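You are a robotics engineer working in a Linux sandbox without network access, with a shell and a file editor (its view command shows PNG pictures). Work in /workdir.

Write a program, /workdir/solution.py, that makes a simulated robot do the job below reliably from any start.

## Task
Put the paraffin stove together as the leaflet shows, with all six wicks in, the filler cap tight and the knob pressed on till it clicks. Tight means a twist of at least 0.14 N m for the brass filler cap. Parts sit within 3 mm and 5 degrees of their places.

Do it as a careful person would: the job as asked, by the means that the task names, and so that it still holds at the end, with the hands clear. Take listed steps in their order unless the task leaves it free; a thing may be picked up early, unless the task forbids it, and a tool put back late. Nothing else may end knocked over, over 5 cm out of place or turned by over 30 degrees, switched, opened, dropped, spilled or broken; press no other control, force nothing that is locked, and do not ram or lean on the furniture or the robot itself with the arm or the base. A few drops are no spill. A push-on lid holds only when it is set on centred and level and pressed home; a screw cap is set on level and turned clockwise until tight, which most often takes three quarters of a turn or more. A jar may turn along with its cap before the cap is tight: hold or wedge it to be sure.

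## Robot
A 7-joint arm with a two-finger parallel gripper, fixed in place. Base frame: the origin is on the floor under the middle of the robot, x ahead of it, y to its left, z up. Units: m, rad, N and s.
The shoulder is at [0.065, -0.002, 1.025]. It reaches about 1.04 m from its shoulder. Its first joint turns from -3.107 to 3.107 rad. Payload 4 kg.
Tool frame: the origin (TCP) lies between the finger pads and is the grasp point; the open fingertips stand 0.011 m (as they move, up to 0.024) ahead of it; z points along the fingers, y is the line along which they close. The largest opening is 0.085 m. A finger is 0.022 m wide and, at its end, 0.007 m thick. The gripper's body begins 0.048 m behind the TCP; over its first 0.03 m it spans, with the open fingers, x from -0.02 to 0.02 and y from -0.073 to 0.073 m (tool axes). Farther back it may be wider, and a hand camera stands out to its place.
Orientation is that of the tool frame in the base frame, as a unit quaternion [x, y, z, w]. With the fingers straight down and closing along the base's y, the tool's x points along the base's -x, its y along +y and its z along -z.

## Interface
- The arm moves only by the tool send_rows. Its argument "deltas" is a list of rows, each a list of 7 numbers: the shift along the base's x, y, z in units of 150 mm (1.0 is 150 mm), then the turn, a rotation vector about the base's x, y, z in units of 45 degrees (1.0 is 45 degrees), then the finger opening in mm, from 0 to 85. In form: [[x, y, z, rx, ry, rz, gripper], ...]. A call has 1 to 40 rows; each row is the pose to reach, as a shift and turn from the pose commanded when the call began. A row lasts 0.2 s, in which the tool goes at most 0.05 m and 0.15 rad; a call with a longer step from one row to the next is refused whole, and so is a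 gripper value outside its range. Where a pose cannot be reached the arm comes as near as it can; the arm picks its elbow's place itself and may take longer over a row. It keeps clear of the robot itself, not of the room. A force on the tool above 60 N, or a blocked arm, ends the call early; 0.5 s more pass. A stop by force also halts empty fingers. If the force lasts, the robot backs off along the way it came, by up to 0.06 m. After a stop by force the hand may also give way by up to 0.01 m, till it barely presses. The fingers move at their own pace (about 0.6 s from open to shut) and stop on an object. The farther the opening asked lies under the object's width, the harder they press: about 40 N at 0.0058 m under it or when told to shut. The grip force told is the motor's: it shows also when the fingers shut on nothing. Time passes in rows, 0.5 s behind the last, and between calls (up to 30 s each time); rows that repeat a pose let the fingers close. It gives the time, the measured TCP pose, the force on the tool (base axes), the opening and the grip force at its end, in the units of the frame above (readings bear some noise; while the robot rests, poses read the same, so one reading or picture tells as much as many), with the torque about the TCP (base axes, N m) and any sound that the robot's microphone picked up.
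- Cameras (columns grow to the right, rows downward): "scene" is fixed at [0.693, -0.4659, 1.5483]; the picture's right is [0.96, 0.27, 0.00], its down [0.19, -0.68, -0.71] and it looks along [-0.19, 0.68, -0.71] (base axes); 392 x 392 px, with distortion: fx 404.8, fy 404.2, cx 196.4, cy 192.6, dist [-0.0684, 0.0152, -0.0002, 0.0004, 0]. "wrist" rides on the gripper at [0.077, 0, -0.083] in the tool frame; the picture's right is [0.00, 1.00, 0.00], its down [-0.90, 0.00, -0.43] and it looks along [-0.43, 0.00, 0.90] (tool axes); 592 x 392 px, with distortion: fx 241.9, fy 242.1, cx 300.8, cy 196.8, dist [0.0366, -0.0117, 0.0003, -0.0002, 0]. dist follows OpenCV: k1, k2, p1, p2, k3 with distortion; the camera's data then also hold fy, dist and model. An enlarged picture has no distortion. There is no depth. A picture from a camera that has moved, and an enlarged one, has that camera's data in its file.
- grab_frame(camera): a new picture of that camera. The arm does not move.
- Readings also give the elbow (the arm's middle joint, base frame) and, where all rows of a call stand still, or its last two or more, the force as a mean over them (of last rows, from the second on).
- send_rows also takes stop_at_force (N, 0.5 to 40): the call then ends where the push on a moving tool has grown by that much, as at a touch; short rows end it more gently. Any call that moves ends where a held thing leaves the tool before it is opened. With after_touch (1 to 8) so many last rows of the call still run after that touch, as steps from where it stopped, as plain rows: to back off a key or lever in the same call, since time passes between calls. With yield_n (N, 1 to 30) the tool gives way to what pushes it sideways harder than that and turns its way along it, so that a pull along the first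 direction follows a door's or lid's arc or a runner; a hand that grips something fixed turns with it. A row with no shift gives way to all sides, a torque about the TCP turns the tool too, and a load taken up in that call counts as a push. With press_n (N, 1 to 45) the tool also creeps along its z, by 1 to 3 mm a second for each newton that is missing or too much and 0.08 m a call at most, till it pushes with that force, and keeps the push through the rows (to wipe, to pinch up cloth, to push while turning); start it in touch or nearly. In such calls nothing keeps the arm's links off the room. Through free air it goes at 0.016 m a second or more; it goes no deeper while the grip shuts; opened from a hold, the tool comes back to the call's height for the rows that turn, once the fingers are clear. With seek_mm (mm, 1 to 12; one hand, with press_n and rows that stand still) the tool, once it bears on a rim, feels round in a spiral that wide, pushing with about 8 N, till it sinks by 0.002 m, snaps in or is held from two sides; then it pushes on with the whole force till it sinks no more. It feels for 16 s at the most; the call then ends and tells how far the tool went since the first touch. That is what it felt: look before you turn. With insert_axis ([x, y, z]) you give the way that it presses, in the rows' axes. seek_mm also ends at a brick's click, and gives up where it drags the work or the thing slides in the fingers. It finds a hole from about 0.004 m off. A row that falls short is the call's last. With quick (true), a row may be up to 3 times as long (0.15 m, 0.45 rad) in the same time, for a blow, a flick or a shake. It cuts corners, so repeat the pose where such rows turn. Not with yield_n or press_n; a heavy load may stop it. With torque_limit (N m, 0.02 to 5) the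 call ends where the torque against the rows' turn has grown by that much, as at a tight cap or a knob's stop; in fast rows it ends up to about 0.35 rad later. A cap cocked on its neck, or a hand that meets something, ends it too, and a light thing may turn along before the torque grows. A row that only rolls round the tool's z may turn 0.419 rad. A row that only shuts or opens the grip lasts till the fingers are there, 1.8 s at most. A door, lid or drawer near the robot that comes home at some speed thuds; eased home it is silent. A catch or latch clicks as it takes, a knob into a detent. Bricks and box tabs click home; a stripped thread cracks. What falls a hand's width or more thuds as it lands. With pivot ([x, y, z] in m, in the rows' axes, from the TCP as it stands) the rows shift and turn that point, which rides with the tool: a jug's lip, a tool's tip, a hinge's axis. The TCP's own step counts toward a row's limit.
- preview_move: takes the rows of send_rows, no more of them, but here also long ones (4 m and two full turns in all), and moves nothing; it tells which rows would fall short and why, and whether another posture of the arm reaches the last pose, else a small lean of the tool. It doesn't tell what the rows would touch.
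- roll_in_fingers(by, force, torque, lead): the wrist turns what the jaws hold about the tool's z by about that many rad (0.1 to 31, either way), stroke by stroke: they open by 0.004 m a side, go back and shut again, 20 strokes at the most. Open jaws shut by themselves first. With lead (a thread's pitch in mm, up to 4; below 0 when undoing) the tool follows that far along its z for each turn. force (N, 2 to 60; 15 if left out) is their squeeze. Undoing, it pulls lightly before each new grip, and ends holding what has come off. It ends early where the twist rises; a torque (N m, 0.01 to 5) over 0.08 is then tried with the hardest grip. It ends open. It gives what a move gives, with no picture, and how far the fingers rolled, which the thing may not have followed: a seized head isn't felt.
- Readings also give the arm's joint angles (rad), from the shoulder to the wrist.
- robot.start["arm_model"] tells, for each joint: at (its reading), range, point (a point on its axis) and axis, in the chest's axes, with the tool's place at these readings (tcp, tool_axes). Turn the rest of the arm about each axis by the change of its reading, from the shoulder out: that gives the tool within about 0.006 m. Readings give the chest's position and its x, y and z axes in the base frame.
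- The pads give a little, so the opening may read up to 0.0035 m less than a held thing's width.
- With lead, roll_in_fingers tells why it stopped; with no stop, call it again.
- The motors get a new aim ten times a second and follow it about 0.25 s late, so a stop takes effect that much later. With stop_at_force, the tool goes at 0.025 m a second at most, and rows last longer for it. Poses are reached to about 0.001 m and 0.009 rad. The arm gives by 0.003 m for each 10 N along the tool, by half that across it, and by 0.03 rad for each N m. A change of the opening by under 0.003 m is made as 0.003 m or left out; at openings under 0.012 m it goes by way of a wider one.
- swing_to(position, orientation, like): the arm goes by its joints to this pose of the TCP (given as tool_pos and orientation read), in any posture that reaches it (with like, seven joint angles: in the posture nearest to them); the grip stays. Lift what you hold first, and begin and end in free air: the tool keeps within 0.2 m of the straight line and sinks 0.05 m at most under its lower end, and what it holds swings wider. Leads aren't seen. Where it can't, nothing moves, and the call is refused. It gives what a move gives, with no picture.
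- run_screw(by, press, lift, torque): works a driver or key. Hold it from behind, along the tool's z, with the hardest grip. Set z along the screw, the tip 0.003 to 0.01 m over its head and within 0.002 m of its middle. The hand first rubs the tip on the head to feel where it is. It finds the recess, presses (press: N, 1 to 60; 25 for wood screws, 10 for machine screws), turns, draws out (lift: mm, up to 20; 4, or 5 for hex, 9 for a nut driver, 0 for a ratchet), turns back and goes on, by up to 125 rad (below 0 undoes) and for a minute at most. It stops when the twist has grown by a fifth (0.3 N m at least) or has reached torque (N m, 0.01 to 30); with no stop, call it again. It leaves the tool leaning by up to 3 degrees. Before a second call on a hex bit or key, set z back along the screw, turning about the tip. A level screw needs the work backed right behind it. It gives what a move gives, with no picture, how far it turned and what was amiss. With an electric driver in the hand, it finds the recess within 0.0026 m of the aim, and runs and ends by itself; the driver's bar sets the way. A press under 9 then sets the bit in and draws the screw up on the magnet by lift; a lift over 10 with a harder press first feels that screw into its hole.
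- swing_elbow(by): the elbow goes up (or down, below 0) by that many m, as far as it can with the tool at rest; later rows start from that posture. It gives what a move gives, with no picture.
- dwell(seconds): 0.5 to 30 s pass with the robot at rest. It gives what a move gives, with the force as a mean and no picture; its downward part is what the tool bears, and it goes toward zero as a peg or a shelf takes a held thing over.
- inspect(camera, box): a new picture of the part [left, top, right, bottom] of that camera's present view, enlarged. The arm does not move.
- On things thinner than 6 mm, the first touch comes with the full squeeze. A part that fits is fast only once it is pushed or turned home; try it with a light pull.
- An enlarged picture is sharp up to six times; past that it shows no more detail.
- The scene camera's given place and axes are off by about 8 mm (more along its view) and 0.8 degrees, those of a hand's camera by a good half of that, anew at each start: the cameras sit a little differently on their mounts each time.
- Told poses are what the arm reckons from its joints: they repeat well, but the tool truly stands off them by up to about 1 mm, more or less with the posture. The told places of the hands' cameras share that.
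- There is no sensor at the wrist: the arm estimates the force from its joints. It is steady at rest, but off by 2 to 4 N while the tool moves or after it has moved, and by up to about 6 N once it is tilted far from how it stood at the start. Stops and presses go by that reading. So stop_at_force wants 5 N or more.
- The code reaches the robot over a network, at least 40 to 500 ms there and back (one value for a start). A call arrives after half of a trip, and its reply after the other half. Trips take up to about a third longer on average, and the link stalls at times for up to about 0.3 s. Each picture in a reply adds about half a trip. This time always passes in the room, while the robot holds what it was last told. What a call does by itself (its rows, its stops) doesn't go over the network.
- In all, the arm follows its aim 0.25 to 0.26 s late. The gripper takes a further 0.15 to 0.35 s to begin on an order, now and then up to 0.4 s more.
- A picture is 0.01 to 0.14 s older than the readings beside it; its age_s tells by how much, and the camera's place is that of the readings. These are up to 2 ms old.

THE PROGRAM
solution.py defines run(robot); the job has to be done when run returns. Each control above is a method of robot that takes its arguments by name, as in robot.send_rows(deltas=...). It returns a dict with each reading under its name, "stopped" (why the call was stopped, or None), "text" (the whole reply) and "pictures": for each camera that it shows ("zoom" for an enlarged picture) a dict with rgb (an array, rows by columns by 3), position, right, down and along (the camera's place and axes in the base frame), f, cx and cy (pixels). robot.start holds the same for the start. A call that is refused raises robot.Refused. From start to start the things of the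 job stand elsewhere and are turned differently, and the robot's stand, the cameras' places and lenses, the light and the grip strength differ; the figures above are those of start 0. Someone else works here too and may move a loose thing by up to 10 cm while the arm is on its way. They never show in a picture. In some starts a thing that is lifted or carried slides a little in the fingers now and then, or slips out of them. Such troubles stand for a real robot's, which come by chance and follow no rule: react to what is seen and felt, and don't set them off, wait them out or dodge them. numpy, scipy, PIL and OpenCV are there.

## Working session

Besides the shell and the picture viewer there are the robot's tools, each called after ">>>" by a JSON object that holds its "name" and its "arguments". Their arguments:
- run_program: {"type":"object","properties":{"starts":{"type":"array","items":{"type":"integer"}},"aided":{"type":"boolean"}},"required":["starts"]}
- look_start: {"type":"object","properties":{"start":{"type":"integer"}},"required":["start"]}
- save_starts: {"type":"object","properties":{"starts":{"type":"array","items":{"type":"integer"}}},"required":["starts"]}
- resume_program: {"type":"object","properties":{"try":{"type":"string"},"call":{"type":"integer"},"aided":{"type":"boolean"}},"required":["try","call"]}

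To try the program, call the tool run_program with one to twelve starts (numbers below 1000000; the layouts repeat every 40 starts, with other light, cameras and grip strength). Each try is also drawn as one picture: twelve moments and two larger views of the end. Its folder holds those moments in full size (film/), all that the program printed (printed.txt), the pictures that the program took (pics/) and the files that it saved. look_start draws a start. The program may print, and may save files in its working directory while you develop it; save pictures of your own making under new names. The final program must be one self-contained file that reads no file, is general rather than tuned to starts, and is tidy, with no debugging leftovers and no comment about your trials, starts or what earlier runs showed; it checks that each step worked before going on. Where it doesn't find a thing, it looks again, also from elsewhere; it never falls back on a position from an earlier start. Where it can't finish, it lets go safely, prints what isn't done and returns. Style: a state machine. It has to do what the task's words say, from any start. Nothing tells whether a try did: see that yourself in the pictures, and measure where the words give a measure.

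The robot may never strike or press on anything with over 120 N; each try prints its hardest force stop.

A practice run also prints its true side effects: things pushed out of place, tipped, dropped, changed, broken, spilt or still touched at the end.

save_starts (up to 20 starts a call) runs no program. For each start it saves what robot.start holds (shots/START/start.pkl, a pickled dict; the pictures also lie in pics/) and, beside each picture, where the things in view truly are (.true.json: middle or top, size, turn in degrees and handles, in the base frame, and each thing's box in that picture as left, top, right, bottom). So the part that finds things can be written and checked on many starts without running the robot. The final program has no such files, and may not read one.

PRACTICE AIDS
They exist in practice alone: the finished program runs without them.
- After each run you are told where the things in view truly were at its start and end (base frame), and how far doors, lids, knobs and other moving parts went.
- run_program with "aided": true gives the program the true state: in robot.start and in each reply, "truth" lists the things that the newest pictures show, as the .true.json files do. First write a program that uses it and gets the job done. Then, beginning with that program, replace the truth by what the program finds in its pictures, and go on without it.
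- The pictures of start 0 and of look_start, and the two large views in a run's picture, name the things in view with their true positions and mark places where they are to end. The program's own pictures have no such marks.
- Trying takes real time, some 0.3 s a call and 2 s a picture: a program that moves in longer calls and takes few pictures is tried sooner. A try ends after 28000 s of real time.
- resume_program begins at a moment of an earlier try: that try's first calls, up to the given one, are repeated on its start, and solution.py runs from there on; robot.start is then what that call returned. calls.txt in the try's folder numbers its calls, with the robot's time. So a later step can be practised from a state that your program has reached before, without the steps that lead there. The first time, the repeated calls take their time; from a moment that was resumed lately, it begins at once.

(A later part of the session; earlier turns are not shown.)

```bash
cd /workdir; cat src/g_eyes.py
```

```text
# ---------------------------------------------------------------- looking for things

SURE, LIKELY, STILL_THERE = 0.5, 0.3, 0.2   # scores at which a match counts, by how wide the search was


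def stances_of(kind, step, leaning):
    """The ways in which a thing rests on a bare table, or those in which it leans on something."""
    angle = 2 * step / kind.shape.extent
    tilts = np.multiply(kind.tilts, DEG)
    if leaning:
        tilts = [tilt for tilt in np.arange(angle, max(tilts.max(), 75 * DEG), angle)
                 if abs(tilts - tilt).min() > angle / 2]
    spins = np.arange(0, kind.symmetry, 8 * DEG) if kind.symmetry and not leaning else [0]
    return [turned(resting(kind.shape, direction * tilt), UP * turn, np.zeros(3))
            for tilt in tilts for direction in circle(int(2 * np.pi * np.sin(tilt) / angle) + 1) for turn in spins]


def turn_matters(kind, pose):
    return bool(kind.symmetry) or np.sin(tilt_of(pose)) > 0.1


class Eyes:
    """Keeps the room up to date with the cameras."""

    def __init__(self, arm, room):
        self.arm, self.room = arm, room

    def cruise_over(self, tool):
        """Takes the empty hand to above a pose, keeping over things even if they have been shifted."""
        arm, room = self.arm, self.room
        columns = np.vstack([columns_over(room.rods()) + (0, 0, 0.07, 0), columns_over(room.clutter) + (0, 0, 0.01, 0)])
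        arm.travel(route(arm.tool, tool, hand_balls(arm.opening), columns, room.table, 0.04))

    def look_at(self, point, distance, turn=0.0, slant=16 * DEG):
        tool = viewpoint(point, distance, azimuth_of(point) + turn, self.arm, self.room, slant)
        self.cruise_over(tool)
        if norm(origin(tool) - origin(self.arm.tool)) > 5 * MM:
            self.arm.move(tool, step=0.02)

    def cells_round(self, centre, radius):
        """The squares of the table within reach and within this radius."""
        cells = grid(radius, CELL) + at_height(centre, self.room.table)
        return [cell for cell in cells
                if flat_distance(cell, centre) < radius + CELL / 2 and flat_distance(cell, SHOULDER) < 1.05]

    # ---- the tank

    def green_places(self, view):
        """Where a picture shows large green things, the largest first."""
        green = COLOURS["green"](*cv2.split(view.smooth)).astype(np.uint8)
        green = cv2.morphologyEx(green, cv2.MORPH_CLOSE, np.ones((7, 7)))
        _, _, stats, centres = cv2.connectedComponentsWithStats(green)
        order = [k for k in np.argsort(-stats[:, cv2.CC_STAT_AREA]) if k and stats[k, cv2.CC_STAT_AREA] > 150]
        places = view.on_plane(centres[order], self.room.table + 0.06)
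        return [place for place in places if 0.25 < flat_distance(place, SHOULDER) < 0.95][:3]

    def spot_tank(self):
        """Looks for the bare tank, at any height near the table's, among the green things in the wrist's view."""
        view = self.arm.photo()
        stances = [frame(UP * lift, UP * turn) for lift in (-0.025, 0, 0.025) for turn in turns_by(12 * DEG)]
        cells = [at_height(place, self.room.table) for place in self.green_places(view)]
        for rough in scan([view], TANK.shape, stances, cells, 3 * MM, 2):
            close = self.arm.photo(apply(rough.pose, TANK.shape.skin), 0.02)
            found = self.apparent_tank(close, rough.pose, (0, 120, 240))
            if found.score > 0.45:
                return found.pose
        return None

    def apparent_tank(self, view, pose, turns=(0,)):
        """The pose at which the tank appears in one picture, whatever the error of the camera's mount."""
        poses = [moved(pose, UP * lift * MM) @ spin((turn + trim) * DEG)
                 for lift in (-12, -6, 0, 6, 12) for turn in turns for trim in (-4, 0, 4)]
        rough = best_match([view], TANK.shape, poses, grid(0.021, 1.5 * MM), 1.5 * MM)
        return fit([view], TANK.shape, rough.pose, (5, 5, 8, 1, 1, 3), reaches=(2, 1.5, 1, 0.6))

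    def calibrate(self):
        """Sees the tank from several sides, and so learns the camera's mount and the table's height."""
        room, views, apparent = self.room, [], []
        for turn, distance, slant in ((0, 0.3, 48), (75, 0.26, 40), (0, 0.2, 0), (-75, 0.26, 40)):
            self.look_at(apply(room.tank.pose, UP * DECK * MM), distance, turn * DEG, slant * DEG)
            views.append(self.arm.photo(room.tank.skin, 0.012))
            apparent.append(self.apparent_tank(views[-1], room.tank.pose).pose)
        level = frame(origin(apparent[0]), UP * yaw(apparent[0]))
        found = fit(views, TANK.shape, level, (20, 20, 20, 0.05, 0.05, 3), apparent=apparent)
        if min(match([view], TANK.shape, found.pose).score for view in views) < 0.55:
            self.arm.mount.offset = np.eye(4)
            return False
        room.tank.pose, room.table = found.pose, found.pose[2, 3]
        return True

    def stove_near(self, pose, views, reach):
        """The best match of the tank, with all that sits on it, near a pose."""
        room = self.room
        blockers = room.rods(without=[room.tank, *room.seated()])
        found = settle(views, room.stove(), pose, reach, 6 * DEG, blockers)
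        if room.seated(RING):
            return found
        seated = [place_rods(found.pose @ inverse(room.tank.pose), part.rods) for part in room.seated()]
        bare = fit(views, TANK.shape, found.pose, (0.7, 0.7, 0.2, 0, 0, 0.5), blockers=np.vstack([blockers, *seated]),
                   reaches=(0.8, 0.5))
        return found._replace(pose=bare.pose)

    def measure_stove(self, spot=None):
        """Finds the tank again from where the hand is, with a closer look at a spot. Tells whether it is in view."""
        arm, room = self.arm, self.room
        views = [arm.photo(room.tank.skin, 0.01)] + ([] if spot is None else [arm.photo([spot], 0.04)])
        found = self.stove_near(room.tank.pose, views, 8 * MM)
        if found.score < LIKELY:
            view = arm.photo()
            stances = [spin(yaw(room.tank.pose) + turn * DEG) for turn in range(-42, 43, 6)]
            cells, blockers = self.cells_round(room.tank.middle, CELL), room.rods(without=[room.tank, *room.seated()])
            rough = scan([view], room.stove(), stances, cells, 3 * MM, 4, blockers=blockers)
            other = best_of(self.stove_near(candidate.pose, [view], 5 * MM) for candidate in rough)
            if norm(origin(other.pose) - origin(found.pose)) > 6 * MM:
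                other = self.stove_near(other.pose, [arm.photo(apply(other.pose, TANK.shape.skin), 0.01)], 5 * MM)
                found = other if other.score > found.score else found
        if found.score > 0.16:
            room.relocate(room.tank, frame(at_height(origin(found.pose), room.table), UP * yaw(found.pose)))
        return found.score > 0.16

    def find_stove(self):
        """Takes the empty hand over the stove and measures it, from other sides too if need be."""
        for turn, distance, slant in ((0, 0.3, 24), (60, 0.36, 32), (-60, 0.36, 32)):
            self.look_at(apply(self.room.tank.pose, UP * DECK * MM), distance, turn * DEG, slant * DEG)
            if self.measure_stove():
                return
        raise Trouble("the tank is not to be seen")

    # ---- the loose parts

    def find_standing(self, thing, views, cells):
        """Searches these cells for a thing that stands upright on the table."""
        kind, room = thing.kind, self.room
        stances = [spin(turn) for turn in np.arange(0, kind.symmetry or 1e-6, 10 * DEG)]
        turn, step = (6 * DEG, 5 * MM) if kind.symmetry else (0, 2.5 * MM)
        found = [settle(views, kind.shape, rough.pose, 8 * MM, turn)
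                 for rough in scan(views, kind.shape, stances, cells, step, 6 if kind is RACK else 3)]
        if kind is RACK:
            found = [rack._replace(score=0.1 + min(rack.score, self.contents_of(rack.pose, views))) for rack in found]
        best = max((other for other in found if room.has_space_for(thing, other.pose)),
                   key=lambda other: other.score, default=None)
        if best and best.score > LIKELY:
            thing.pose = moved(best.pose, UP * (room.table - best.pose[2, 3]))

    def contents_of(self, rack, views):
        """The score of the clearest wick or leg in the holes of a rack at this pose."""
        return max(best_match(views, kind.shape, rack_holes(rack), grid(2 * MM, MM)).score for kind in (WICK, LEG))

    def read_rack(self, turn):
        """Sees which holes of the rack hold legs and which wicks."""
        room, rack = self.room, self.room.rack
        across = wrap(yaw(rack.pose) + np.pi / 2 - azimuth_of(rack.middle), np.pi)
        self.look_at(apply(rack.pose, UP * 0.04), 0.3, across + turn)
        views = [self.arm.photo(np.vstack([rack.skin, rack.skin + UP * 0.13]), 0.005)]
        room.relocate(rack, settle(views, RACK.shape, rack.pose, 8 * MM, 4 * DEG).pose)
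        for kind in (LEG, WICK):
            found = [settle(views, kind.shape, hole, 3 * MM, blockers=room.rods()) for hole in room.empty_holes()]
            wanted = [part for part in room.loose(kind) if part.pose is None]
            for part, best in zip(wanted, sorted(found, key=lambda other: -other.score)):
                if best.score > 0.18:
                    part.pose, part.base = best.pose, rack

    def table_places(self, offsets):
        """Places on the table, given by how far they lie to the left of the tank and beyond it; and the way beyond."""
        tank = origin(self.room.tank.pose)
        beyond = yaw(self.room.tank.pose) + np.pi / 2
        beyond = beyond if abs(wrap(beyond - azimuth_of(tank))) < 40 * DEG else azimuth_of(tank)
        return [tank + compass(beyond + np.pi / 2) * left + compass(beyond) * ahead for left, ahead in offsets], beyond

    def survey(self, round_number):
        """Looks over the table on both sides of the tank for all that is missing; each round from other places."""
        arm, room = self.arm, self.room
        shift = ((0, 0), (0.1, -0.08), (-0.1, 0.06))[round_number % 3]
        places, beyond = self.table_places(np.add([(0.33, 0.1), (0.1, 0.02), (-0.18, 0.07), (-0.4, 0.02)], shift))
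        wide, close = [], []
        for place in places:
            self.look_at(place, 0.44, beyond - azimuth_of(place))
            wide.append(arm.photo())
            close += [arm.photo([place + compass(beyond) * depth], 0.17) for depth in (-0.12, 0.08)]
        cells = [cell for cell in self.cells_round(room.tank.middle, 0.7)
                 if any(view.holds(view.project(cell), -40) for view in close)]
        for thing in (*room.loose(), room.rack):
            if thing.pose is None and thing.kind not in (WICK, LEG):
                self.find_standing(thing, close, cells)
        if room.rack.pose is not None and any(part.pose is None for part in room.loose(WICK) + room.loose(LEG)):
            self.read_rack((0, 40, -40)[round_number % 3] * DEG)
        room.map_clutter(wide)

    def look_round(self, place, spread):
        """Pictures of a place from above and from two sides."""
        views = []
        for turn, slant in ((spread, 40), (0, 12), (-spread, 40)):
            self.look_at(place, 0.3, turn * DEG, slant * DEG)
            views.append(self.arm.photo([place], 0.14))
        return views

    def locate(self, part, views, place):
        """The best match of a part near a place, however it lies and whatever it lies on."""
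        room, kind, shape = self.room, part.kind, part.shape
        blockers, ground = room.rods(), room.ground()
        step = float(np.clip(shape.extent / 14, 2.5 * MM, 6 * MM))
        spins = np.arange(0, kind.symmetry or 1e-6, 4 * DEG)
        nests = [moved(room.seat(other), -UP * sunk * MM) for other in room.open_steps(kind) for sunk in {0, other.sink}]
        nests += room.empty_holes() if kind in (WICK, LEG) else []
        nested = [settle(views, shape, nest, 2 * MM, 2 * DEG * bool(kind.symmetry), blockers)
                  for nest in nests if flat_distance(origin(nest), place) < 0.18]
        level, askew = [], []
        for leaning in (False, True):
            for rough in scan(views, shape, stances_of(kind, step, leaning), self.cells_round(place, CELL), step, 10,
                              ground):
                askew.append(polish(views, shape, rough.pose, step, spins, blockers))
                if not leaning:
                    turn = 6 * DEG * turn_matters(kind, rough.pose)
                    level.append(settle(views, shape, rough.pose, 2 * step, turn, blockers))
            found = nested + [other for other in level if room.has_space_for(part, other.pose)]
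            found += [other._replace(size=0.9 * other.size) for other in askew if room.has_space_for(part, other.pose)]
            if best_of(found).score > SURE:
                break
        return best_of(found)

    def search(self, part):
        """Looks for a part where it was last seen, then all over the table. Tells whether it has been found."""
        room = self.room
        places, _ = self.table_places(product((-0.42, -0.21, 0, 0.21, 0.42), (-0.1, 0.11)))
        if part.last_seen is not None:
            last = at_height(part.last_seen, room.table)
            places = [last, last] + sorted(places, key=lambda place: norm(place - last))
        for number, place in enumerate(places):
            if 0.25 < flat_distance(place, SHOULDER) < 0.95:
                place = place + UP * (0.06 if flat_distance(place, room.tank.middle) < 0.12 else 0.02)
                found = self.locate(part, self.look_round(place, 30 if number == 1 else 75), place)
                if found.score > LIKELY:
                    part.pose = found.pose
                    return True
        return False

    def measure_loose(self, part):
        """Measures a loose part near its last place. Tells whether it is there."""
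        views = [self.arm.photo(part.skin, 0.012)]
        turn = 4 * DEG * turn_matters(part.kind, part.pose)
        found = settle(views, part.shape, part.pose, 8 * MM, turn, self.room.rods(without=[part]))
        if found.score > STILL_THERE:
            part.pose = found.pose
        return found.score > STILL_THERE

    def measure_held(self, part, gripped):
        """The pose in the tool's frame of a part that was gripped so, and whether it has slid in the fingers since."""
        arm, shape = self.arm, part.shape
        pose = arm.tool @ gripped
        pads = arm.tool @ frame(UP * (fingertip(arm.width) - GRIP_DEPTH), (0, -pitch_of(arm.tool), 0))
        views = [arm.photo(apply(pose, shape.skin), 0.014)]
        steady, rocked = (fit(views, shape, start, (0.7, 0.4, 0.2, 1.5, 2, 1.5), pads)
                          for start in (pose, hunt(views, shape, pose, (0, 0, 0, 4, 3, 6), pads).pose))
        steady = rocked if rocked.merit > 1.15 * steady.merit + 1 else steady
        starts = [turned(moved(pose, -UP * drop * MM), pads[:3, 1] * angle * DEG, origin(pads))
                  for angle, drop in product(range(-28, 29, 14), (0, 12, 28))]
        slid = [hunt(views, shape, start, (2.5, 0, 8, 9, 8, 6), pads) for start in starts]
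        slid = [other for other in slid if other.score > STILL_THERE
                and between_pads(apply(inverse(arm.tool) @ other.pose, shape.surface(3 * MM)), arm.width).any()]
        slid = best_of(fit(views, shape, other.pose, (0.8, 0.6, 2, 1.5, 3, 1.5), pads)
                       for other in sorted(slid, key=lambda other: -other.merit)[:3])
        return inverse(arm.tool) @ (slid if slid.beats(steady) else steady).pose, slid.beats(steady)

    def measure_seated(self, part, play_up=0.2):
        """The best match of a part that should lie on its seat, but may have got caught over it."""
        views, blockers = [self.arm.photo(part.skin, 0.01)], self.room.rods(without=[part])
        shape, turn = part.shape, 2 * bool(part.kind.symmetry)
        rough = match(views, shape, part.pose, grid(4 * MM, MM), MM, blockers)
        home = fit(views, shape, rough.pose, (1, 1, play_up, 1, 1, turn), blockers=blockers)
        rough = hunt(views, shape, moved(part.pose, UP * 6 * MM), (4, 4, 7, 7, 7, 2 * turn), part.pose, blockers)
        caught = fit(views, shape, rough.pose, (1, 1, 1, 1, 1, turn), blockers=blockers)
        return caught if caught.beats(home) else home
```

```bash
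cd /workdir; cat src/h_job.py; cat exp/hooks.py exp/drops.py
```

```text
# ---------------------------------------------------------------- the job

CAP_TORQUE, CAP_LEAD = 0.25, 2.0    # N m, mm
MOST_TRIES = 16                     # for one step


class Hopeless(Exception):
    """The job cannot be finished."""


class Job:
    """The state machine. Each state is a method that gives the next state, or None at the end."""

    def __init__(self, robot):
        self.robot = robot
        self.arm, self.room = Arm(robot), Room()
        self.eyes = Eyes(self.arm, self.room)
        self.surveys = self.steps_done = 0
        self.part = self.grip = None
        self.gripped = None     # the part's pose in the tool's frame when it was gripped, or after it last slid
        self.held = None        # the same, as last measured
        self.tries = self.detours = self.misses = 0
        self.failed = []        # tool poses that have gone wrong in this step
        self.target = None      # the tool pose that the hand is on its way to
        self.trouble = None

    @property
    def step(self):
        return STEPS[self.steps_done]

    def run(self):
        state = self.find_tank
        while state:
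            try:
                state = state()
            except (Trouble, self.robot.Refused) as trouble:
                print(f"{state.__name__}: {trouble}")
                self.trouble, state = trouble, self.again(self.recover)
            except Hopeless as reason:
                print(f"{state.__name__}: {reason}")
                state = self.give_up

    def again(self, state):
        """The state with which to try once more, unless the step has been tried too often."""
        self.tries += 1
        return state if self.tries < MOST_TRIES else self.give_up

    def planner(self):
        return Planner(self.room, self.part, self.step, self.failed, self.detours)

    # ---- finding the things

    def find_tank(self):
        arm, eyes, room = self.arm, self.eyes, self.room
        room.tank.pose = None
        arm.move(within_reach(moved(arm.tool, UP * max(room.table + 0.42 - arm.tool[2, 3], 0))))
        all_round = [at_height(SHOULDER + 0.55 * compass(angle * DEG), room.table) for angle in (45, 0, 90, -45, -90)]
        for place in eyes.green_places(arm.scene()) + all_round:
            arm.swing_to(viewpoint(place, 0.42, azimuth_of(place), arm, room))
            room.tank.pose = eyes.spot_tank()
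            if room.tank.pose is not None and eyes.calibrate():
                return self.survey
        raise Hopeless("the tank is not to be seen")

    def survey(self):
        room = self.room
        self.eyes.survey(self.surveys)
        self.surveys += 1
        missing = any(thing.pose is None for thing in (room.rack, *room.parts))
        return self.survey if missing and self.surveys < 3 else self.choose_part

    def choose_part(self):
        """Takes up the next step with the part of its kind that is easiest to get at."""
        room = self.room
        self.tries, self.detours, self.failed = 0, 0, []
        if self.steps_done == len(STEPS):
            return self.finish
        for part in room.seated():
            if part.step is self.step:
                self.part = part
                return self.fasten
        known = [part for part in room.loose(self.step.kind) if part.pose is not None]
        if not known:
            self.part = room.loose(self.step.kind)[0]
            return self.search
        self.part = min(known, key=lambda part: flat_distance(part.middle, room.tank.middle))
        return self.approach

    def search(self):
        """Finds a part that is not where it was thought to be."""
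        room, part = self.room, self.part
        part.lose()
        self.eyes.find_stove()
        if not self.eyes.search(part):
            raise Hopeless(f"the {part.kind.name} is not to be seen")
        for step in room.open_steps(part.kind):
            if room.is_on_seat(part.pose, step):
                part.base, part.step = room.tank, step
                return self.fasten if step is self.step else self.choose_part
        if flat_distance(part.middle, room.tank.middle) < 0.1 and part.middle[2] > room.table + 0.05:
            part.base = room.tank
        return self.approach

    # ---- taking a part to its seat

    def approach(self):
        """Goes to the part, and measures it from high above and from near by."""
        arm, eyes, part = self.arm, self.eyes, self.part
        self.grip = self.planner().best_grip()[1]
        if self.grip is None:
            raise Hopeless(f"the {part.kind.name} lies where the hand cannot get at it")
        self.target, on_part = self.grip.tool, inverse(part.pose) @ self.grip.tool
        arm.opening = self.grip.width + OPEN_BY
        eyes.cruise_over(drawn_back(self.target, 0.045))
        if eyes.measure_loose(part):
            arm.move(drawn_back(part.pose @ on_part, 0.045), step=0.018)
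            if eyes.measure_loose(part):
                self.target = part.pose @ on_part
                return self.take_hold
        raise Trouble(f"the {part.kind.name} is not where it was")

    def take_hold(self):
        arm, part, tool, width = self.arm, self.part, self.target, self.grip.width
        arm.move(drawn_back(tool, 0.03))
        if arm.feel(tool, 8):
            if norm(origin(tool) - origin(arm.tool)) > 3 * MM:
                raise Trouble("the hand met something")
            arm.nudge(UP * 0.8 * MM)
        arm.set_opening(0)
        if not max(width - 3 * MM, 0.8 * MM) < arm.width < width + 3 * MM:
            raise Trouble(f"the fingers did not close on the {part.kind.name}")
        self.held = moved(inverse(arm.tool) @ tool, origin(inverse(arm.tool) @ tool) * (0, -1, 0)) @ self.grip.held
        arm.holding, arm.sounds, part.base, self.gripped, self.misses = True, [], None, self.held, 0
        return self.carry

    def check_hold(self):
        """Measures the part in the hand. Tells whether it still sits there about as it did."""
        before = self.held
        self.held, has_slid = self.eyes.measure_held(self.part, self.gripped)
        self.gripped = self.held if has_slid else self.gripped
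        self.part.pose = self.arm.tool @ self.held
        return self.part.shape.apart(before, self.held) < 6 * MM

    def lift_toward(self, planner):
        """Lifts the part, and takes it toward the target till it is high enough. Gives the rest of the way."""
        arm, room, shape = self.arm, self.room, self.part.shape
        load = apply(self.held, np.vstack([shape.skin, shape.middle]))
        balls = np.vstack([hand_balls(arm.width), np.c_[load, np.full(len(load), 2 * MM)]])
        stove_top = max(thing.skin[:, 2].max() for thing in (room.tank, *room.seated())) + 4 * MM
        columns = np.vstack([columns_over(planner.rods), [*room.tank.middle[:2], 0.16, stove_top]])
        way = route(arm.tool, self.target, balls, columns, room.table, 0.016, planner.ground)
        summit = int(np.argmax([pose[2, 3] > way[-1][2, 3] - 2 * MM for pose in way]))
        lifts = np.arange(0.02, way[0][2, 3] - arm.tool[2, 3] - 0.02, 0.02)
        arm.move(*[within_reach(moved(arm.tool, UP * lift), origin(self.held)) for lift in lifts], way[0], step=0.012)
        if summit:
            arm.move(*way[1:summit + 1], step=0.03)
        return way[summit:]

    def carry(self):
        """Takes the part over its seat or its resting place, with a look at it before it passes over the stove."""
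        planner = self.planner()
        setting = (planner.best_setting(self.held, self.grip.width, aside=self.misses > 2)[1]
                   or planner.best_setting(self.held, self.grip.width)[1])
        if setting is None:
            raise Hopeless(f"there is no way to set the {self.part.kind.name} down")
        self.target = setting.tool
        way = self.lift_toward(planner)
        if not self.check_hold():
            return self.again(self.carry)
        self.arm.travel(way, step=0.03)
        return self.line_up if setting.on_seat else self.set_down

    def tool_for(self, height):
        """The tool pose that holds the part level and straight over its seat, its foot at this height."""
        pose, seat = self.target @ self.held, self.room.seat(self.step)
        pose = turned(pose, swing(axis(pose), UP), origin(pose))
        if self.part.kind.symmetry:
            pose = turned(pose, UP * wrap(yaw(seat) - yaw(pose), self.part.kind.symmetry), origin(pose))
        return moved(pose, at_height(origin(seat), self.room.table + height) - origin(pose)) @ inverse(self.held)

    def line_up(self):
        """Brings the part just over its guide, measuring it and the stove till they agree."""
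        arm, room, part, step = self.arm, self.room, self.part, self.step
        for _ in range(6):
            planned, steady = origin(room.seat(step)), self.check_hold()
            if not self.eyes.measure_stove(planned):
                raise Trouble("the tank is not where it was")
            if not steady or flat_distance(planned, origin(room.seat(step))) > 0.012:
                return self.again(self.carry)
            wanted = self.tool_for((step.entry + 5) * MM)
            off = origin(wanted @ self.held) - origin(part.pose)
            if norm(off[:2]) < 1.2 * MM and abs(off[2]) < 4 * MM and tilt_of(part.pose) < 1.2 * DEG:
                break
            if off[2] < -6 * MM and norm(off[:2]) > 3 * MM:
                arm.move(moved(arm.tool, at_height(off, 0)), step=0.01)
            if arm.feel(wanted, 8):
                arm.rise(0.012)
        return self.lower

    def lower(self):
        """Lowers the part till it rests on its seat, or till it will slide home by itself."""
        arm, room, part, step = self.arm, self.room, self.part, self.step
        planned = (self.target @ self.held)[2, 3] - room.table
        seat = step.seat[2] * MM
        arm.feel(self.tool_for(np.clip(planned, seat + 1.5 * MM, seat + 21 * MM) if step.drop else seat - 2 * MM))
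        part.pose = arm.tool @ self.held
        if part.pose[2, 3] - room.table < (step.entry - 6 if step.drop else step.seat[2] + 3.5) * MM:
            return self.let_go
        arm.rise(room.table + (step.entry + 5) * MM - part.pose[2, 3])
        self.misses += 1
        return self.again(self.line_up if self.misses <= 2 else self.carry)

    def release(self):
        arm = self.arm
        arm.set_opening(self.grip.width + RELEASE_BY)
        arm.move(within_reach(drawn_back(arm.tool, 0.045)), step=0.01)

    def let_go(self):
        """Leaves the part on its seat and checks that it is there."""
        room, part = self.room, self.part
        self.release()
        part.pose = frame(origin(room.seat(self.step)), UP * yaw(part.pose))
        found = self.eyes.measure_seated(part)
        if found.score < STILL_THERE or not room.is_on_seat(found.pose, self.step):
            raise Trouble(f"the {part.kind.name} is not seen on its seat")
        part.pose, part.base, part.step = found.pose, room.tank, self.step
        return self.fasten

    def set_down(self):
        """Puts the part on bare table, to take a better hold of it."""
        self.arm.feel(moved(self.target, -UP * 3 * MM))
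        self.part.pose = self.target @ self.held
        self.release()
        self.detours += 1
        return self.again(self.approach)

    # ---- making the knob and the cap fast

    def fasten(self):
        return {KNOB: self.press_knob, CAP: self.tighten_cap}.get(self.part.kind, self.step_done)

    def fast_height(self):
        return self.room.table + (self.step.seat[2] - self.step.sink) * MM

    def go_over(self, point, opening, pitches):
        """Takes the hand over a point. Gives the steepest tool pose in reach that has the fingertips there."""
        arm, room = self.arm, self.room
        rods, balls = room.obstacles(without=[self.part]), hand_balls(opening)
        tools = [hand_down(point, azimuth_of(point) + turn, pitch) @ frame(-UP * fingertip(opening))
                 for pitch, turn in product(pitches, np.arange(-90, 91, 15) * DEG)]
        choices = [(strain(tool) + strain(moved(tool, UP * 0.03)) + 10 * pitch_of(tool), tool) for tool in tools]
        self.target = cheapest(choices, lambda tool: crowding(place_balls(tool, balls), rods, room.table))[1]
        if self.target is None:
            raise Hopeless(f"the {self.part.kind.name} is out of reach")
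        self.eyes.cruise_over(moved(self.target, UP * 0.03))
        return self.target

    def press_knob(self):
        """Presses on the knob with the shut fingertips, harder and harder and always straight down, till it clicks."""
        arm, part = self.arm, self.part
        if not arm.has_heard("snap"):
            arm.opening = 0
            tool = self.go_over(apply(part.pose, UP * 18 * MM), 0, np.arange(0, 21, 4) * DEG)
            if pitch_of(tool) > DEG:
                tool = moved(tool, compass(heading_of(tool)) * 8 * MM + UP * 0.011 * np.sin(pitch_of(tool)))
            arm.move(moved(tool, UP * 0.02), moved(tool, UP * 0.004), step=0.015)
            arm.nudge(np.zeros(3))
            rest, inward = arm.force.copy(), -compass(azimuth_of(origin(tool)))
            arm.feel(moved(tool, -UP * 0.004), 5)
            for push in (8, 14, 20, 26, 32, 38, 44, 50, 50):
                if not arm.has_heard("snap"):
                    missing = UP * push - (arm.force - rest)
                    arm.nudge((-missing * (0.3, 0.3, 0.65) + inward * missing[2] * 0.1) * MM)
            arm.rise(0.05)
        if not arm.has_heard("snap"):
            raise Trouble("the knob did not click")
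        part.pose[2, 3] = self.fast_height()
        return self.step_done

    def tighten_cap(self):
        """Screws the cap down till the twist says that it is tight, and sees that it has gone home."""
        arm, part = self.arm, self.part
        width = CAP.holds[0].width * MM
        arm.opening = width + OPEN_BY
        tool = self.go_over(apply(part.pose, UP * 3 * MM), width, [0])
        arm.move(moved(tool, UP * 0.018), step=0.015)
        if arm.feel(tool, 8):
            raise Trouble("the hand met something")
        tight = arm.screw(3.5, CAP_TORQUE, CAP_LEAD)
        arm.set_opening(width + OPEN_BY)
        arm.rise(0.045)
        part.pose[2, 3] = self.fast_height()
        if not tight or not self.eyes.measure_stove():
            raise Trouble("the cap did not get tight")
        found = self.eyes.measure_seated(part, play_up=2)
        if found.score < STILL_THERE or found.pose[2, 3] > self.fast_height() + 2.5 * MM:
            raise Trouble("the cap has not gone home")
        return self.step_done

    def step_done(self):
        self.steps_done += 1
        return self.choose_part

    # ---- trouble, and the end

    def recover(self):
        """Backs away from what went wrong, and goes on with the part in the hand or looks for it again."""
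        arm, part = self.arm, self.part
        if isinstance(self.trouble, Slipped):
            part.pose = arm.tool @ self.held
        elif self.target is not None:
            self.failed.append(self.target)
        if part is not None and not arm.holding and self.grip is not None:
            arm.set_opening(max(arm.opening, self.grip.width + RELEASE_BY))
            arm.follow([within_reach(drawn_back(arm.tool, 0.04))], 4 * MM, np.inf, stop_at_force=15)
        arm.rise(0.04)
        if isinstance(self.trouble, FellShort):
            arm.rise(max(self.room.table + 0.3 - arm.tool[2, 3], 0))
            arm.unwind()
        if part is None:
            return self.survey if self.surveys else self.find_tank
        self.misses += 1
        return self.carry if arm.holding else self.search

    def give_up(self):
        """Tells what is left undone, sets down what the hand holds and takes the hand clear."""
        arm = self.arm
        print("Not done:", ", ".join(step.kind.name for step in STEPS[self.steps_done:]))
        for action in (self.go_aside, self.put_down, lambda: arm.rise(0.1)):
            try:
                action()
            except (Trouble, self.robot.Refused) as trouble:
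                print(f"give_up: {trouble}")

    def go_aside(self):
        """Takes what the hand holds over bare table, if there is a place for it."""
        if self.arm.holding:
            planner = self.planner()
            setting = planner.best_setting(self.held, self.grip.width, aside=True)[1]
            if setting:
                self.target = setting.tool
                self.arm.move(*self.lift_toward(planner), step=0.03)

    def put_down(self):
        """Lowers what the hand holds till it rests on something, and lets go of it."""
        arm = self.arm
        if arm.holding:
            lowest = apply(arm.tool @ self.held, self.part.shape.skin)[:, 2].min()
            arm.feel(moved(arm.tool, UP * (self.room.table - 3 * MM - lowest)))
            self.release()

    def finish(self):
        self.arm.rise(0.08)
        print("The stove is complete.")


def run(robot):
    Job(robot).run()


# ======== development hooks
import pickle, time, functools, sys
np.set_printoptions(precision=1, suppress=True, linewidth=200)
DEV = dict(job=None, n=0, log=[], photos=[], t0=time.process_time(), clock=0, calls=0, drop=None, drops={}, skip=False, rng=np.random.default_rng(1))
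def _pose_txt(p):
    if p is None: return 'None'
    j = DEV['job']; z = j.room.table
    return '(%.1f %.1f %.1f) tilt %.1f dir %.0f yaw %.1f' % (p[0,3]*1e3, p[1,3]*1e3, (p[2,3]-z)*1e3, tilt_of(p)/DEG, bearing(axis(p))/DEG, yaw(p)/DEG)
def _snap(job):
    r = job.room; T = [r.tank, r.rack, *r.parts]
    return dict(mount=job.arm.mount.offset, table=r.table, opening=job.arm.opening, tool=job.arm.tool, width=job.arm.width, done=job.steps_done, part=T.index(job.part) if job.part in T else None,
        things=[(None if t.pose is None else t.pose.copy(), T.index(t.base) if t.base else None, [s is t.step for s in STEPS].index(True) if t.step else None) for t in T])
def _state(name):
    f = getattr(Job, name)
    @functools.wraps(f)
    def g(self, *a):
        DEV['job'] = self
        print('>>', name, self.step.kind.name if self.steps_done < len(STEPS) else '', 't=%.0f cpu=%.0f call=%d' % (DEV['clock'], time.process_time()-DEV['t0'], DEV['calls']))
        if name in ('choose_part', 'approach'): DEV['log'].append(dict(what=name, snap=_snap(self), call=DEV['calls']))
        return f(self, *a)
    setattr(Job, name, g)
for _n in 'find_tank survey choose_part search approach take_hold carry line_up lower let_go set_down press_knob tighten_cap recover give_up finish'.split(): _state(_n)
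_read0 = Arm._read
def _read(self, r):
    DEV['clock'] = r.get('clock', 0); DEV['q'] = r.get('joint angles')
    extra = [l for l in r.get('text','').split('\n') if l and l.split(':')[0] not in ('clock','tool_pos','orientation','wrist_force','moment','gripper_width','grasp_force','joint angles','elbow','chest position','chest axes','mean force') and 'joints allow' not in l]
    if r.get('stopped') or r.get('heard') or ('out of reach' in r.get('text','') and 'short by' in r['text']):
        print('   !!', (r.get('stopped') or '').replace('the force on the tool changed by as much as was asked; the commanded pose now lies on the row\'s line, as far along as the tool got','TOUCH'), '|', r.get('heard'), '| F', np.array(r['wrist_force']), 'w %.1f' % (r['gripper_width']*1e3), 'tcp', np.array(r['tool_pos'])*1e3, 'q', np.array(r['joint angles']), [e[:190] for e in extra if not e.startswith(('stopped','heard','stops so'))])
    return _read0(self, r)
Arm._read = _read
_photo0 = Arm.photo
def _photo(self, *a, **k):
    v = _photo0(self, *a, **k); v.n = DEV['n']; DEV['n'] += 1; DEV['photos'].append(dict(tool=v.tool, width=v.width, truth=DEV.get('truth'), clock=DEV['clock'], tag=DEV.get('tag')))
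    return v
Arm.photo = _photo
TN = {'knob':'red wick knob','filler cap':'brass filler cap','wick':'cotton wick','inner sleeve':'inner burner sleeve','outer sleeve':'outer burner sleeve','chimney':'green chimney','leg':'stove leg','top ring':'black top ring','pan support':'pan support','tank':'stove tank'}
def _true(kind, pose):
    T = DEV.get('truth') or []
    T = T.get('things', []) if isinstance(T, dict) else T
    L = [t for t in T if t['name'] == TN[kind.name]]
    if not L or pose is None: return ''
    c = apply(pose, kind.shape.middle)
    t = min(L, key=lambda t: norm(t['centre'] - c))
    return '| T-e %s tilt %s yaw %s' % ((t['centre'] - c) * 1e3, t['tilt'], t['yaw'])
def _keep(name, *results):
    f = globals()[name]
    def g(*a, **k):
        r = f(*a, **k); DEV.setdefault('r_' + name, []).append(r); return r
    globals()[name] = g
_keep('fit'); _keep('settle')
def _eye(name, report):
    f = getattr(Eyes, name)
    def g(self, *a, **k):
        job = DEV['job']; snap = _snap(job); n0 = DEV['n']; DEV['r_fit'] = []; DEV['r_settle'] = []; t0 = time.process_time()
        r = f(self, *a, **k)
        ns = [v.n for v in a[1]] if name == 'locate' else list(range(n0, DEV['n']))
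        print('     ', name, 'v', ns, report(self, r, *a))
        DEV['log'].append(dict(what=name, snap=snap, after=_snap(job), views=ns, args=[x for x in a if isinstance(x, np.ndarray)], result=tuple(r) if isinstance(r, Match) else r, call=DEV['calls']))
        return r
    setattr(Eyes, name, g)
_eye('measure_loose', lambda e, r, p: 'score %.2f %s %s' % (DEV['r_settle'][-1].score, _pose_txt(DEV['r_settle'][-1].pose), _true(p.kind, DEV['r_settle'][-1].pose)))
_eye('measure_stove', lambda e, r, *a: 'scores %s %s %s' % (' '.join('%.2f' % m.score for m in DEV['r_settle']), _pose_txt(e.room.tank.pose), _true(TANK, e.room.tank.pose)))
_eye('measure_held', lambda e, r, p, h: '%s %s change %s %.1fdeg w %.1f %s' % (' '.join('%.2f/%.0f' % (m.score, m.merit) for m in DEV['r_fit'][:3]), 'SLID' * int(r[1]), (origin(e.arm.tool @ r[0]) - origin(e.arm.tool @ h)) * 1e3, turn_along([r[0], h]) / DEG, e.arm.width * 1e3, _true(p.kind, e.arm.tool @ r[0])))
_eye('measure_seated', lambda e, r, p, *a: '%s score %.2f off %s tilt %.1f yaw %.1f %s' % (' '.join('%.2f/%.0f' % (m.score, m.merit) for m in DEV['r_fit']), r.score, (origin(r.pose) - origin(e.room.seat(DEV['job'].step))) * 1e3, tilt_of(r.pose) / DEG, wrap(yaw(r.pose) - yaw(e.room.tank.pose), p.kind.symmetry or 1e-3) / DEG, _true(p.kind, r.pose)))
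_eye('locate', lambda e, r, p, *a: 'LOCATE %s score %.2f size %.0f %s %s' % (p.kind.name, r.score, r.size, _pose_txt(r.pose), _true(p.kind, r.pose)))
def _tool_txt(t): return 'rel %.0f pitch %.0f roll %.0f' % (wrap(heading_of(t)-azimuth_of(origin(t)))/DEG, pitch_of(t)/DEG, np.arcsin(t[2,1])/DEG)
_bg0 = Planner.best_grip
def _bg(self):
    c, g = _bg0(self)
    if g is not None: print('      grip cost %.2f' % c, g.family, _tool_txt(g.tool), 'crowd %.1f' % self.crowding(g.tool, g.width + OPEN_BY), _pose_txt(self.part.pose))
    return c, g
Planner.best_grip = _bg
_bs0 = Planner.best_setting
def _bs(self, held, width, bound=np.inf, aside=False):
    c, s = _bs0(self, held, width, bound, aside)
    if s is not None and np.isinf(bound): print('      setting cost %.2f' % c, 'seat' if s.on_seat else 'ASIDE', _tool_txt(s.tool), _pose_txt(s.tool @ held))
    return c, s
Planner.best_setting = _bs
_route0 = route
def route(start, goal, balls, columns, table, spacing, ground=None):
    way = _route0(start, goal, balls, columns, table, spacing, ground)
    job = DEV['job']
    if ground:
        DEV['log'].append(dict(what='route', snap=_snap(job), way=np.array(way), load=balls[-1], goal=goal))
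        key = job.steps_done
        if DEV['drops'].get(key, 0) > 0:
            pts = [origin(start) + UP * h for h in np.arange(0, way[0][2,3] - start[2,3], .016)] + [origin(p) for p in way]
            pts = [p for p in pts if p[2] > start[2,3] + 0.05] or pts[-1:]
            DEV['drop'] = pts[DEV['rng'].integers(len(pts))]
    return way
_send0 = Arm._send
def _send(self, poses, **o):
    if DEV['drop'] is not None and self.holding:
        hit = [k for k, p in enumerate(poses) if norm(origin(p) - DEV['drop']) < 0.016]
        if hit:
            k = max(hit[0] - 1, 0); poses = (poses + poses[-1:] * 3)[:k + 4][:40]; DEV['drop'] = None; DEV['drops'][DEV['job'].steps_done] -= 1
            rows = [[*(origin(p) - origin(self.aim)) / 0.15, *rotvec_of(p @ inverse(self.aim)) / (np.pi / 4), 0 if i < k else min(self.width * 1e3 + 14, 85)] for i, p in enumerate(poses)]
            self.holding = False; self._read(self.robot.send_rows(deltas=np.array(rows).tolist())); self._read(self.robot.dwell(seconds=.6)); self.opening = self.width
            print('   DROPPED on purpose at', origin(self.tool) * 1e3); raise Slipped('dropped on purpose')
    return _send0(self, poses, **o)
Arm._send = _send
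class _Counter:
    def __init__(s, r): s._r = r
    def __getattr__(s, n):
        a = getattr(s._r, n)
        if n in ('Refused', 'start'): return a
        def f(**k):
            DEV['calls'] += 1
            r = a(**k)
            if r.get('truth') is not None: DEV['truth'] = r['truth']
            return r
        return f
_give0 = Job.give_up
def _give(self):
    if not DEV['skip'] or self.part is None: return _give0(self)
    print('SKIPPING', self.step.kind.name); _give0(self)
    if self.arm.holding: self.release()
    self.part.lose(); self.part.kind = RACK; self.steps_done += 1
    return self.choose_part
Job.give_up = _give
def run(robot):
    try:
        job = Job(_Counter(robot)); DEV['job'] = job
        DEV['rng'] = np.random.default_rng(int(abs(robot.start['tool_pos'][0]) * 1e6) + DEV.get('seed', 0))
        job.run()
    except Exception:
        import traceback; traceback.print_exc(file=sys.stdout); print('CRASH')
    finally:
        r = job.room
        pickle.dump(dict(log=DEV['log'], photos=DEV['photos'], clutter=r.clutter, free=r.free, map_points=r.map_points, cam=job.arm.camera_in_tool), open('log.pkl', 'wb'))
        print(' ' * 3000)

DEV['drops'] = {k: 1 for k in range(16)}; DEV['skip'] = True; DEV['seed'] = 0
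```

```bash
cd /workdir; ./mk.sh; cat dev.py t29.py t30.py t28.py t23.py sub.py show.py st.py an.py; ls runs | tail -30
```

```text
import sys,glob,time; sys.path.insert(0,'/workdir')
for f in sorted(glob.glob('/workdir/src/*.py')): exec(compile(open(f).read(),f,'exec'))
from tools import *
np.set_printoptions(precision=2,suppress=True,linewidth=170)
def mkview(d,mount):
    T=np.eye(4); T[:3,:3]=d['R']; T[:3,3]=d['p']
    return View(d,mount,T,d['w'])
def draw(v,items,s=1,blockers=NO_RODS,im=None):
    if im is None: im=cv2.resize(v.rgb,None,fx=s,fy=s,interpolation=cv2.INTER_CUBIC)
    for shape,pose in items:
        local=v.edges_of(shape,pose,blockers).local
        for u in v.pixels(local):
            if abs(u).max()<5000: cv2.circle(im,tuple(int(a) for a in np.round((u+.5)*s-.5)),1,(255,0,255),-1)
    return im
"""replays the planner at each approach that follows a located part: run:view,..."""
from show import *
def txt(t): return 'rel %.0f pitch %.0f roll %.0f' % (wrap(heading_of(t)-azimuth_of(origin(t)))/DEG, pitch_of(t)/DEG, np.arcsin(t[2,1])/DEG)
def cases(args):
    for a in args:
        run,ns=a.split(':'); R=Run(run)
        for n in ns.split(','):
            i=[k for k,e in enumerate(R.log) if int(n) in e.get('views',())][-1]
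            for e in R.log[i:]:
                if e['what']=='choose_part': break
                if e['what']=='approach': yield run[-2:]+':'+n,R,e
if __name__=='__main__':
  for name,R,e in cases(sys.argv[1:]):
    room,part=R.room(e['snap']); step=STEPS[e['snap']['done']]; t0=time.time()
    P=Planner(room,part,step,[],0); c,g=P.best_grip()
    print(name,part.kind.name,'d %.2f tilt %.0f dir %.0f'%(flat_distance(part.middle,SHOULDER),tilt_of(part.pose)/DEG,wrap(bearing(axis(part.pose))-azimuth_of(part.middle))/DEG),'goals',np.round([x[0] for x in P.goals if not x[2]],1),'best %.1f'%c,(g.family,txt(g.tool)) if g else None,'%.1fs'%(time.time()-t0))
    if g is None:
        G=list(P.grips()); rows=sorted([(c+P.awkwardness(g.tool)+1.5*P.crowding(g.tool,g.width+OPEN_BY),c,P.awkwardness(g.tool),k) for k,(c,g) in enumerate(G)])
        print('    ',len(G),'grips')
        for r in rows[:3]: g=G[r[3]][1]; print('    ',np.round(r[:3],1),g.family,txt(g.tool),'setting %.1f'%P.best_setting(g.held,g.width)[0])
"""lists the locate cases of runs with the truth"""
from t13 import *
def locates(runs):
    for run in runs:
        R=Run(run)
        for e in R.log:
            if e['what']!='locate': continue
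            room,part=R.room(e['snap']); T={}
            for n in e['views']:
                for t in R.truth(n,TN[part.kind.name]):
                    c=np.array(t['centre'])
                    if not any(norm(c-p.middle)<.008 for p in room.parts if p.pose is not None and p.kind is part.kind): T[tuple(np.round(c,2))]=t
            yield run[-2:]+':%d'%e['views'][0],R,e,room,part,list(T.values())
def verdict(part,found,T,place):
    c=None if found.pose is None else apply(found.pose,part.shape.middle)
    if not T: return 'ABSENT'
    t=min(T,key=lambda t:norm(t['centre']-(c if c is not None and found.score>.3 else place)))
    return 'true d%.0f z%.0f t%d err %s'%(flat_distance(t['centre'],place)*1e3,(t['centre'][2]-.74)*1e3,t['tilt'],'%.0f'%(norm(t['centre']-c)*1e3) if c is not None else '-')
if __name__=='__main__':
    for name,R,e,room,part,T in locates(sys.argv[1:]):
        f=Match(*e['result']); v=verdict(part,f,T,e['args'][0]); ok='err' in v and v.split()[-1]!='-' and float(v.split()[-1])<4
        if not (ok and f.score>.5) and not (part.kind is PAN) and not (v=='ABSENT' and f.score<.25): print(name,part.kind.name[:7],'%.2f/%.0f'%(f.score,f.size),'t%.0f'%(tilt_of(f.pose)/DEG) if f.pose is not None else '',v,end=' || ')
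"""shows each located part of a run: middle view with overlay"""
from show import *
ims=[]
for a in sys.argv[1:]:
    run,ns=a.split(':'); R=Run(run)
    for n in ns.split(','):
        e=R.entry(int(n)); sh,p,b=R.result(int(n)); vs=e['views']; v=R.view(vs[1] if len(vs)>1 else vs[0])
        im=draw(v,[(sh,p)],blockers=b); cv2.putText(im,run[-2:]+':'+n,(5,25),0,.8,(255,255,0),2); ims.append(im)
mosaic(ims,3,'/workdir/tmp/show.png',.75)
"""replays measure_seated"""
from t13 import *
for run in sys.argv[1:]:
    R=Run(run)
    for e in R.log:
        if e['what']!='measure_seated': continue
        room,part=R.room(e['snap']); FITS.clear(); t0=time.time()
        r=Eyes(FakeArm(R,e),room).measure_seated(part); step=STEPS[e['snap']['done']]
        if r is FITS[1] or FITS[1].merit>1.15*FITS[0].merit+2 or r.score<.3 or part.kind in (RING,PAN): print(run[-6:],e['views'],part.kind.name,*['%.2f/%.0f %s %.1f |'%(m.score,m.merit,(origin(m.pose)-origin(room.seat(step)))*1e3,tilt_of(m.pose)/DEG) for m in FITS],'CAUGHT'*int(r is FITS[1]),room.is_on_seat(r.pose,step),'%.1fs'%(time.time()-t0))
def sub(f,a,b,n=1):
    f=f if '/' in f else [x for x in __import__('glob').glob('/workdir/src/*.py') if x.split('/')[-1].startswith(f)][0]
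    s=open(f).read(); assert a in s,(f,a); open(f,'w').write(s.replace(a,b) if n==0 else s.replace(a,b,n))
"""show.py run [view numbers, suffix - for no overlay]: overlays the logged room"""
from dev import *
class Run:
    def __init__(s,run):
        s.dir=f'/workdir/runs/{run}' if '_' in run else glob.glob(f'/workdir/runs/{run}*')[0]
        s.files=sorted(glob.glob(s.dir+'/pics/*_zoom.png'),key=lambda f:int(f.split('/')[-1].split('_')[0])); s.d=pickle.load(open(s.dir+'/log.pkl','rb')); s.log=s.d['log']; s.photos=s.d['photos']
        s.mount=Mount(); s.mount.offset=[e for e in s.log if 'snap' in e][-1]['snap']['mount']
    def view(s,n):
        f=s.files[n]; d=json.load(open(f[:-4]+'.json')); d['rgb']=np.array(Image.open(f).convert('RGB'))
        v=View(d,s.mount,s.photos[n]['tool'],s.photos[n]['width']); v.n=n; return v
    def entry(s,n): return [e for e in s.log if n in e.get('views',())][-1]
    def room(s,snap):
        r=Room(); r.table=snap['table']; r.clutter=s.d['clutter']; r.free=s.d['free']; r.map_points=s.d['map_points']; T=[r.tank,r.rack,*r.parts]
        for t,(p,b,st) in zip(T,snap['things']): t.pose=None if p is None else p.copy(); t.base=None if b is None else T[b]; t.step=None if st is None else STEPS[st]
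        return r,(None if snap['part'] is None else T[snap['part']])
    def truth(s,n,name):
        T=s.photos[n]['truth'] or []; T=T.get('things',[]) if isinstance(T,dict) else T
        return [t for t in T if name in t['name']]
    def result(s,n):
        e=s.entry(n); room,part=s.room(e['after']); w=e['what']
        if w=='measure_stove': return room.stove(),room.tank.pose,room.rods(without=[room.tank,*room.seated()])
        if w=='measure_held': return part.shape,e['snap']['tool']@(e['result'][0] if isinstance(e['result'],tuple) else e['result']),NO_RODS
        if w=='measure_loose': return part.shape,part.pose,room.rods(without=[part])
        return part.shape,e['result'][2],room.rods(without=[part])
if __name__=='__main__':
    R=Run(sys.argv[1]); ims=[]
    for a in sys.argv[2:]:
        n=int(a.rstrip('-')); v=R.view(n)
        if a.endswith('-'): ims.append(v.rgb.copy())
        else: sh,p,b=R.result(n); ims.append(draw(v,[(sh,p)],blockers=b))
        cv2.putText(ims[-1],a,(5,20),0,.6,(255,255,0),2)
    mosaic(ims,2 if len(ims)<=4 else 3,'/workdir/tmp/show.png',1 if len(ims)<=4 else .8)
"""st.py run: one line per step of a drop test"""
import sys,glob,re
for d in sorted(glob.glob(f'/workdir/runs/{sys.argv[1]}*')):
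    print('=====',d[14:]); row=None; k=0
    for l in open(d+'/printed.txt'):
        l=l.rstrip()
        if l.startswith('>> choose_part'):
            if row: print(' '.join(row)[:int(sys.argv[2]) if len(sys.argv)>2 else 420])
            row=[re.sub(r' t=.* call=',' @',l[15:])+':']
        elif row is None: continue
        elif 'LOCATE' in l:
            m=re.search(r'v \[(\d+).*score (\S+) size \d+ (?:\((\S+) (\S+) (\S+)\) tilt (\S+)|None)',l)
            if float(m[2])>.3: row.append('L%s[%s z%.0f t%.0f]'%(m[1],m[2],float(m[5]),float(m[6])))
            else: row.append('l')
        elif 'DROPPED' in l: row.append('DROP')
        elif 'left the tool' in l: row.append('SLIP')
        elif 'ASIDE' in l: row.append('aside')
        elif l.startswith('SKIP'): row.append('SKIP')
        elif l and not l.startswith((' ','>>','Not done')) and 'on purpose' not in l and 'has left' not in l: row.append('<'+re.sub(r'the |is |lies where hand ','',l.split(': ',1)[-1])[-32:]+'>')
    print(' '.join(row))
"""an.py run [from-regex]: prints the anomalies of runs"""
import sys,glob,re
for d in sorted(glob.glob(f'/workdir/runs/{sys.argv[1]}*')):
    L=[l.rstrip() for l in open(d+'/printed.txt') if l.strip()]
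    print('=====',d[14:])
    if len(sys.argv)>2:
        k=[i for i,l in enumerate(L) if re.search(sys.argv[2],l)]
        n=int(sys.argv[3]) if len(sys.argv)>3 else 999
        if k: print('\n'.join(l[:210] for l in L[k[0]:k[0]+n]))
        continue
    state=''
    for l in L:
        if l.startswith('>>'):
            state=l[3:]
            if re.match('search|set_down|give_up|finish|unwind',state): print(l)
        elif not l.startswith(' ') or 'LOCATE' in l or 'DROPPED' in l or 'ASIDE' in l: print('  ',l.strip()[:170],'' if l.startswith(' ') else '['+state+']')
        elif '!!' in l and not re.search('knob|cap',state): print('  ',re.sub(r'; the commanded pose is now the measured one|\| None| q \[.*?\]| \[\]','',l.strip())[:190],'['+state.split(' t=')[0]+']')
017_start9
018_start0
018_start3
018_start4
018_start5
018_start9
019_start11
019_start13
019_start6
019_start7
020_start0
020_start1
020_start2
020_start3
021_start0
021_start1
021_start3
021_start4
021_start5
021_start6
021_start7
021_start8
022_start0
022_start1
023_start0
023_start1
024_start10
024_start12
024_start14
024_start15
```

```bash
cd /workdir; cat t13.py | head -40; grep -h "measure_seated" runs/02[14]*/printed.txt | awk '{print $4,$5,$6}' | awk -F'[ /]' '{ if ($5>1.2*$3+2) print }' | head -30; python show.py 024_start14 84- 84
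```

```text
from show import *
TN = {'knob':'red wick knob','filler cap':'brass filler cap','wick':'cotton wick','inner sleeve':'inner burner sleeve','outer sleeve':'outer burner sleeve','chimney':'green chimney','leg':'stove leg','top ring':'black top ring','pan support':'pan support','tank':'stove tank'}
class FakeArm:
    def __init__(s,R,e): s.R,s.e=R,e; s.tool=e['snap']['tool']; s.width=e['snap']['width']; s.k=0; s.opening=e['snap']['opening']
    def photo(s,*a): s.k+=1; return s.R.view(s.e['views'][min(s.k,len(s.e['views']))-1])
import dev
FITS=[]; _f=dev.fit
def _fit(*a,**k): r=_f(*a,**k); FITS.append(r); return r
dev.fit=_fit
if __name__=='__main__':
  ims=[]
  for run in sys.argv[2:]:
    R=Run(run); print(run); prev=None
    for e in R.log:
        if e['what']=='approach': prev=None
        if e['what']=='measure_held':
            room,part=R.room(e['snap'])
            if not re.search(sys.argv[1],part.kind.name): continue
            n=e['views'][0]; t=R.truth(n,TN[part.kind.name]); tool=e['snap']['tool']; prior=e['args'][0] if prev is None else prev
            FITS.clear(); t0=time.time(); low=(tool@prior)[2,3]-room.table<(STEPS[e['snap']['done']].entry+10)*MM and flat_distance(origin(tool@prior),room.tank.middle)<.1; res=prev=Eyes(FakeArm(R,e),room).measure_held(part,prior,12 if low else 5); sl=part.shape.apart(res,prior)>.004; FITS[1:]=[best_of(FITS[1:])]; dt=time.time()-t0
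            if not t: continue
            c=apply(tool@res,part.shape.middle); t=min(t,key=lambda t:norm(t['centre']-c))
            tk=R.truth(n,'stove tank'); off=(np.array(tk[0]['centre'])-room.tank.middle) if tk else 0
            sym=part.kind.symmetry/DEG or 1e-3
            print(n,part.kind.name,' '.join('%.2f/%.0f'%(m.score,m.merit) for m in FITS),'err(tool)',np.round(((np.array(t['centre'])-off-c)@tool[:3,:3])*1e3,1),'yaw err %.1f'%wrap(t['yaw']-yaw(tool@res)/DEG,sym),'tilt',t['tilt'],'fit %.1f'%(tilt_of(tool@res)/DEG),'w %.1f'%(e['snap']['width']*1e3),'%.1fs'%dt,'SLID'*int(sl),'low'*int(low),('phi %.0f'%(((lambda g:(-bearing(g)+90*DEG)*np.sign(res[1,3])*np.sign(1))(origin(inverse(res)))/DEG)%120) if part.kind is RING else ''),'apart %.1f'%(norm(apply(FITS[0].pose,part.shape.skin)-apply(FITS[1].pose,part.shape.skin)).max()*1e3),'ratio %.2f'%(FITS[1].merit/max(FITS[0].merit,1)))
            if n in (184,188,177,176,168,193): ims.append(draw(R.view(n),[(part.shape,tool@res)]))
  if ims: mosaic(ims[:6],3,'tmp/show.png',.8)
0.70/28 0.75/29 score
0.73/29 0.80/33 score
0.79/35 0.79/34 score
0.42/6 0.53/11 score
0.59/8 0.63/12 score
0.70/10 0.73/17 score
0.72/12 0.75/15 score
0.58/8 0.67/11 score
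0.75/11 0.68/13 score
0.81/67 0.81/67 score
0.63/64 0.63/64 score
0.66/67 0.64/66 score
0.76/36 0.76/35 score
0.72/31 0.76/34 score
0.77/33 0.77/34 score
0.65/59 0.65/60 score
0.77/116 0.80/123 score
0.71/28 0.75/30 score
0.81/34 0.81/34 score
0.82/36 0.82/36 score
0.57/8 0.66/11 score
0.61/9 0.64/12 score
0.65/10 0.59/10 score
0.72/12 0.78/14 score
0.62/8 0.67/14 score
0.68/11 0.73/16 score
0.84/65 0.81/63 score
0.69/70 0.68/68 score
0.65/69 0.65/69 score
0.76/34 0.76/33 score
```

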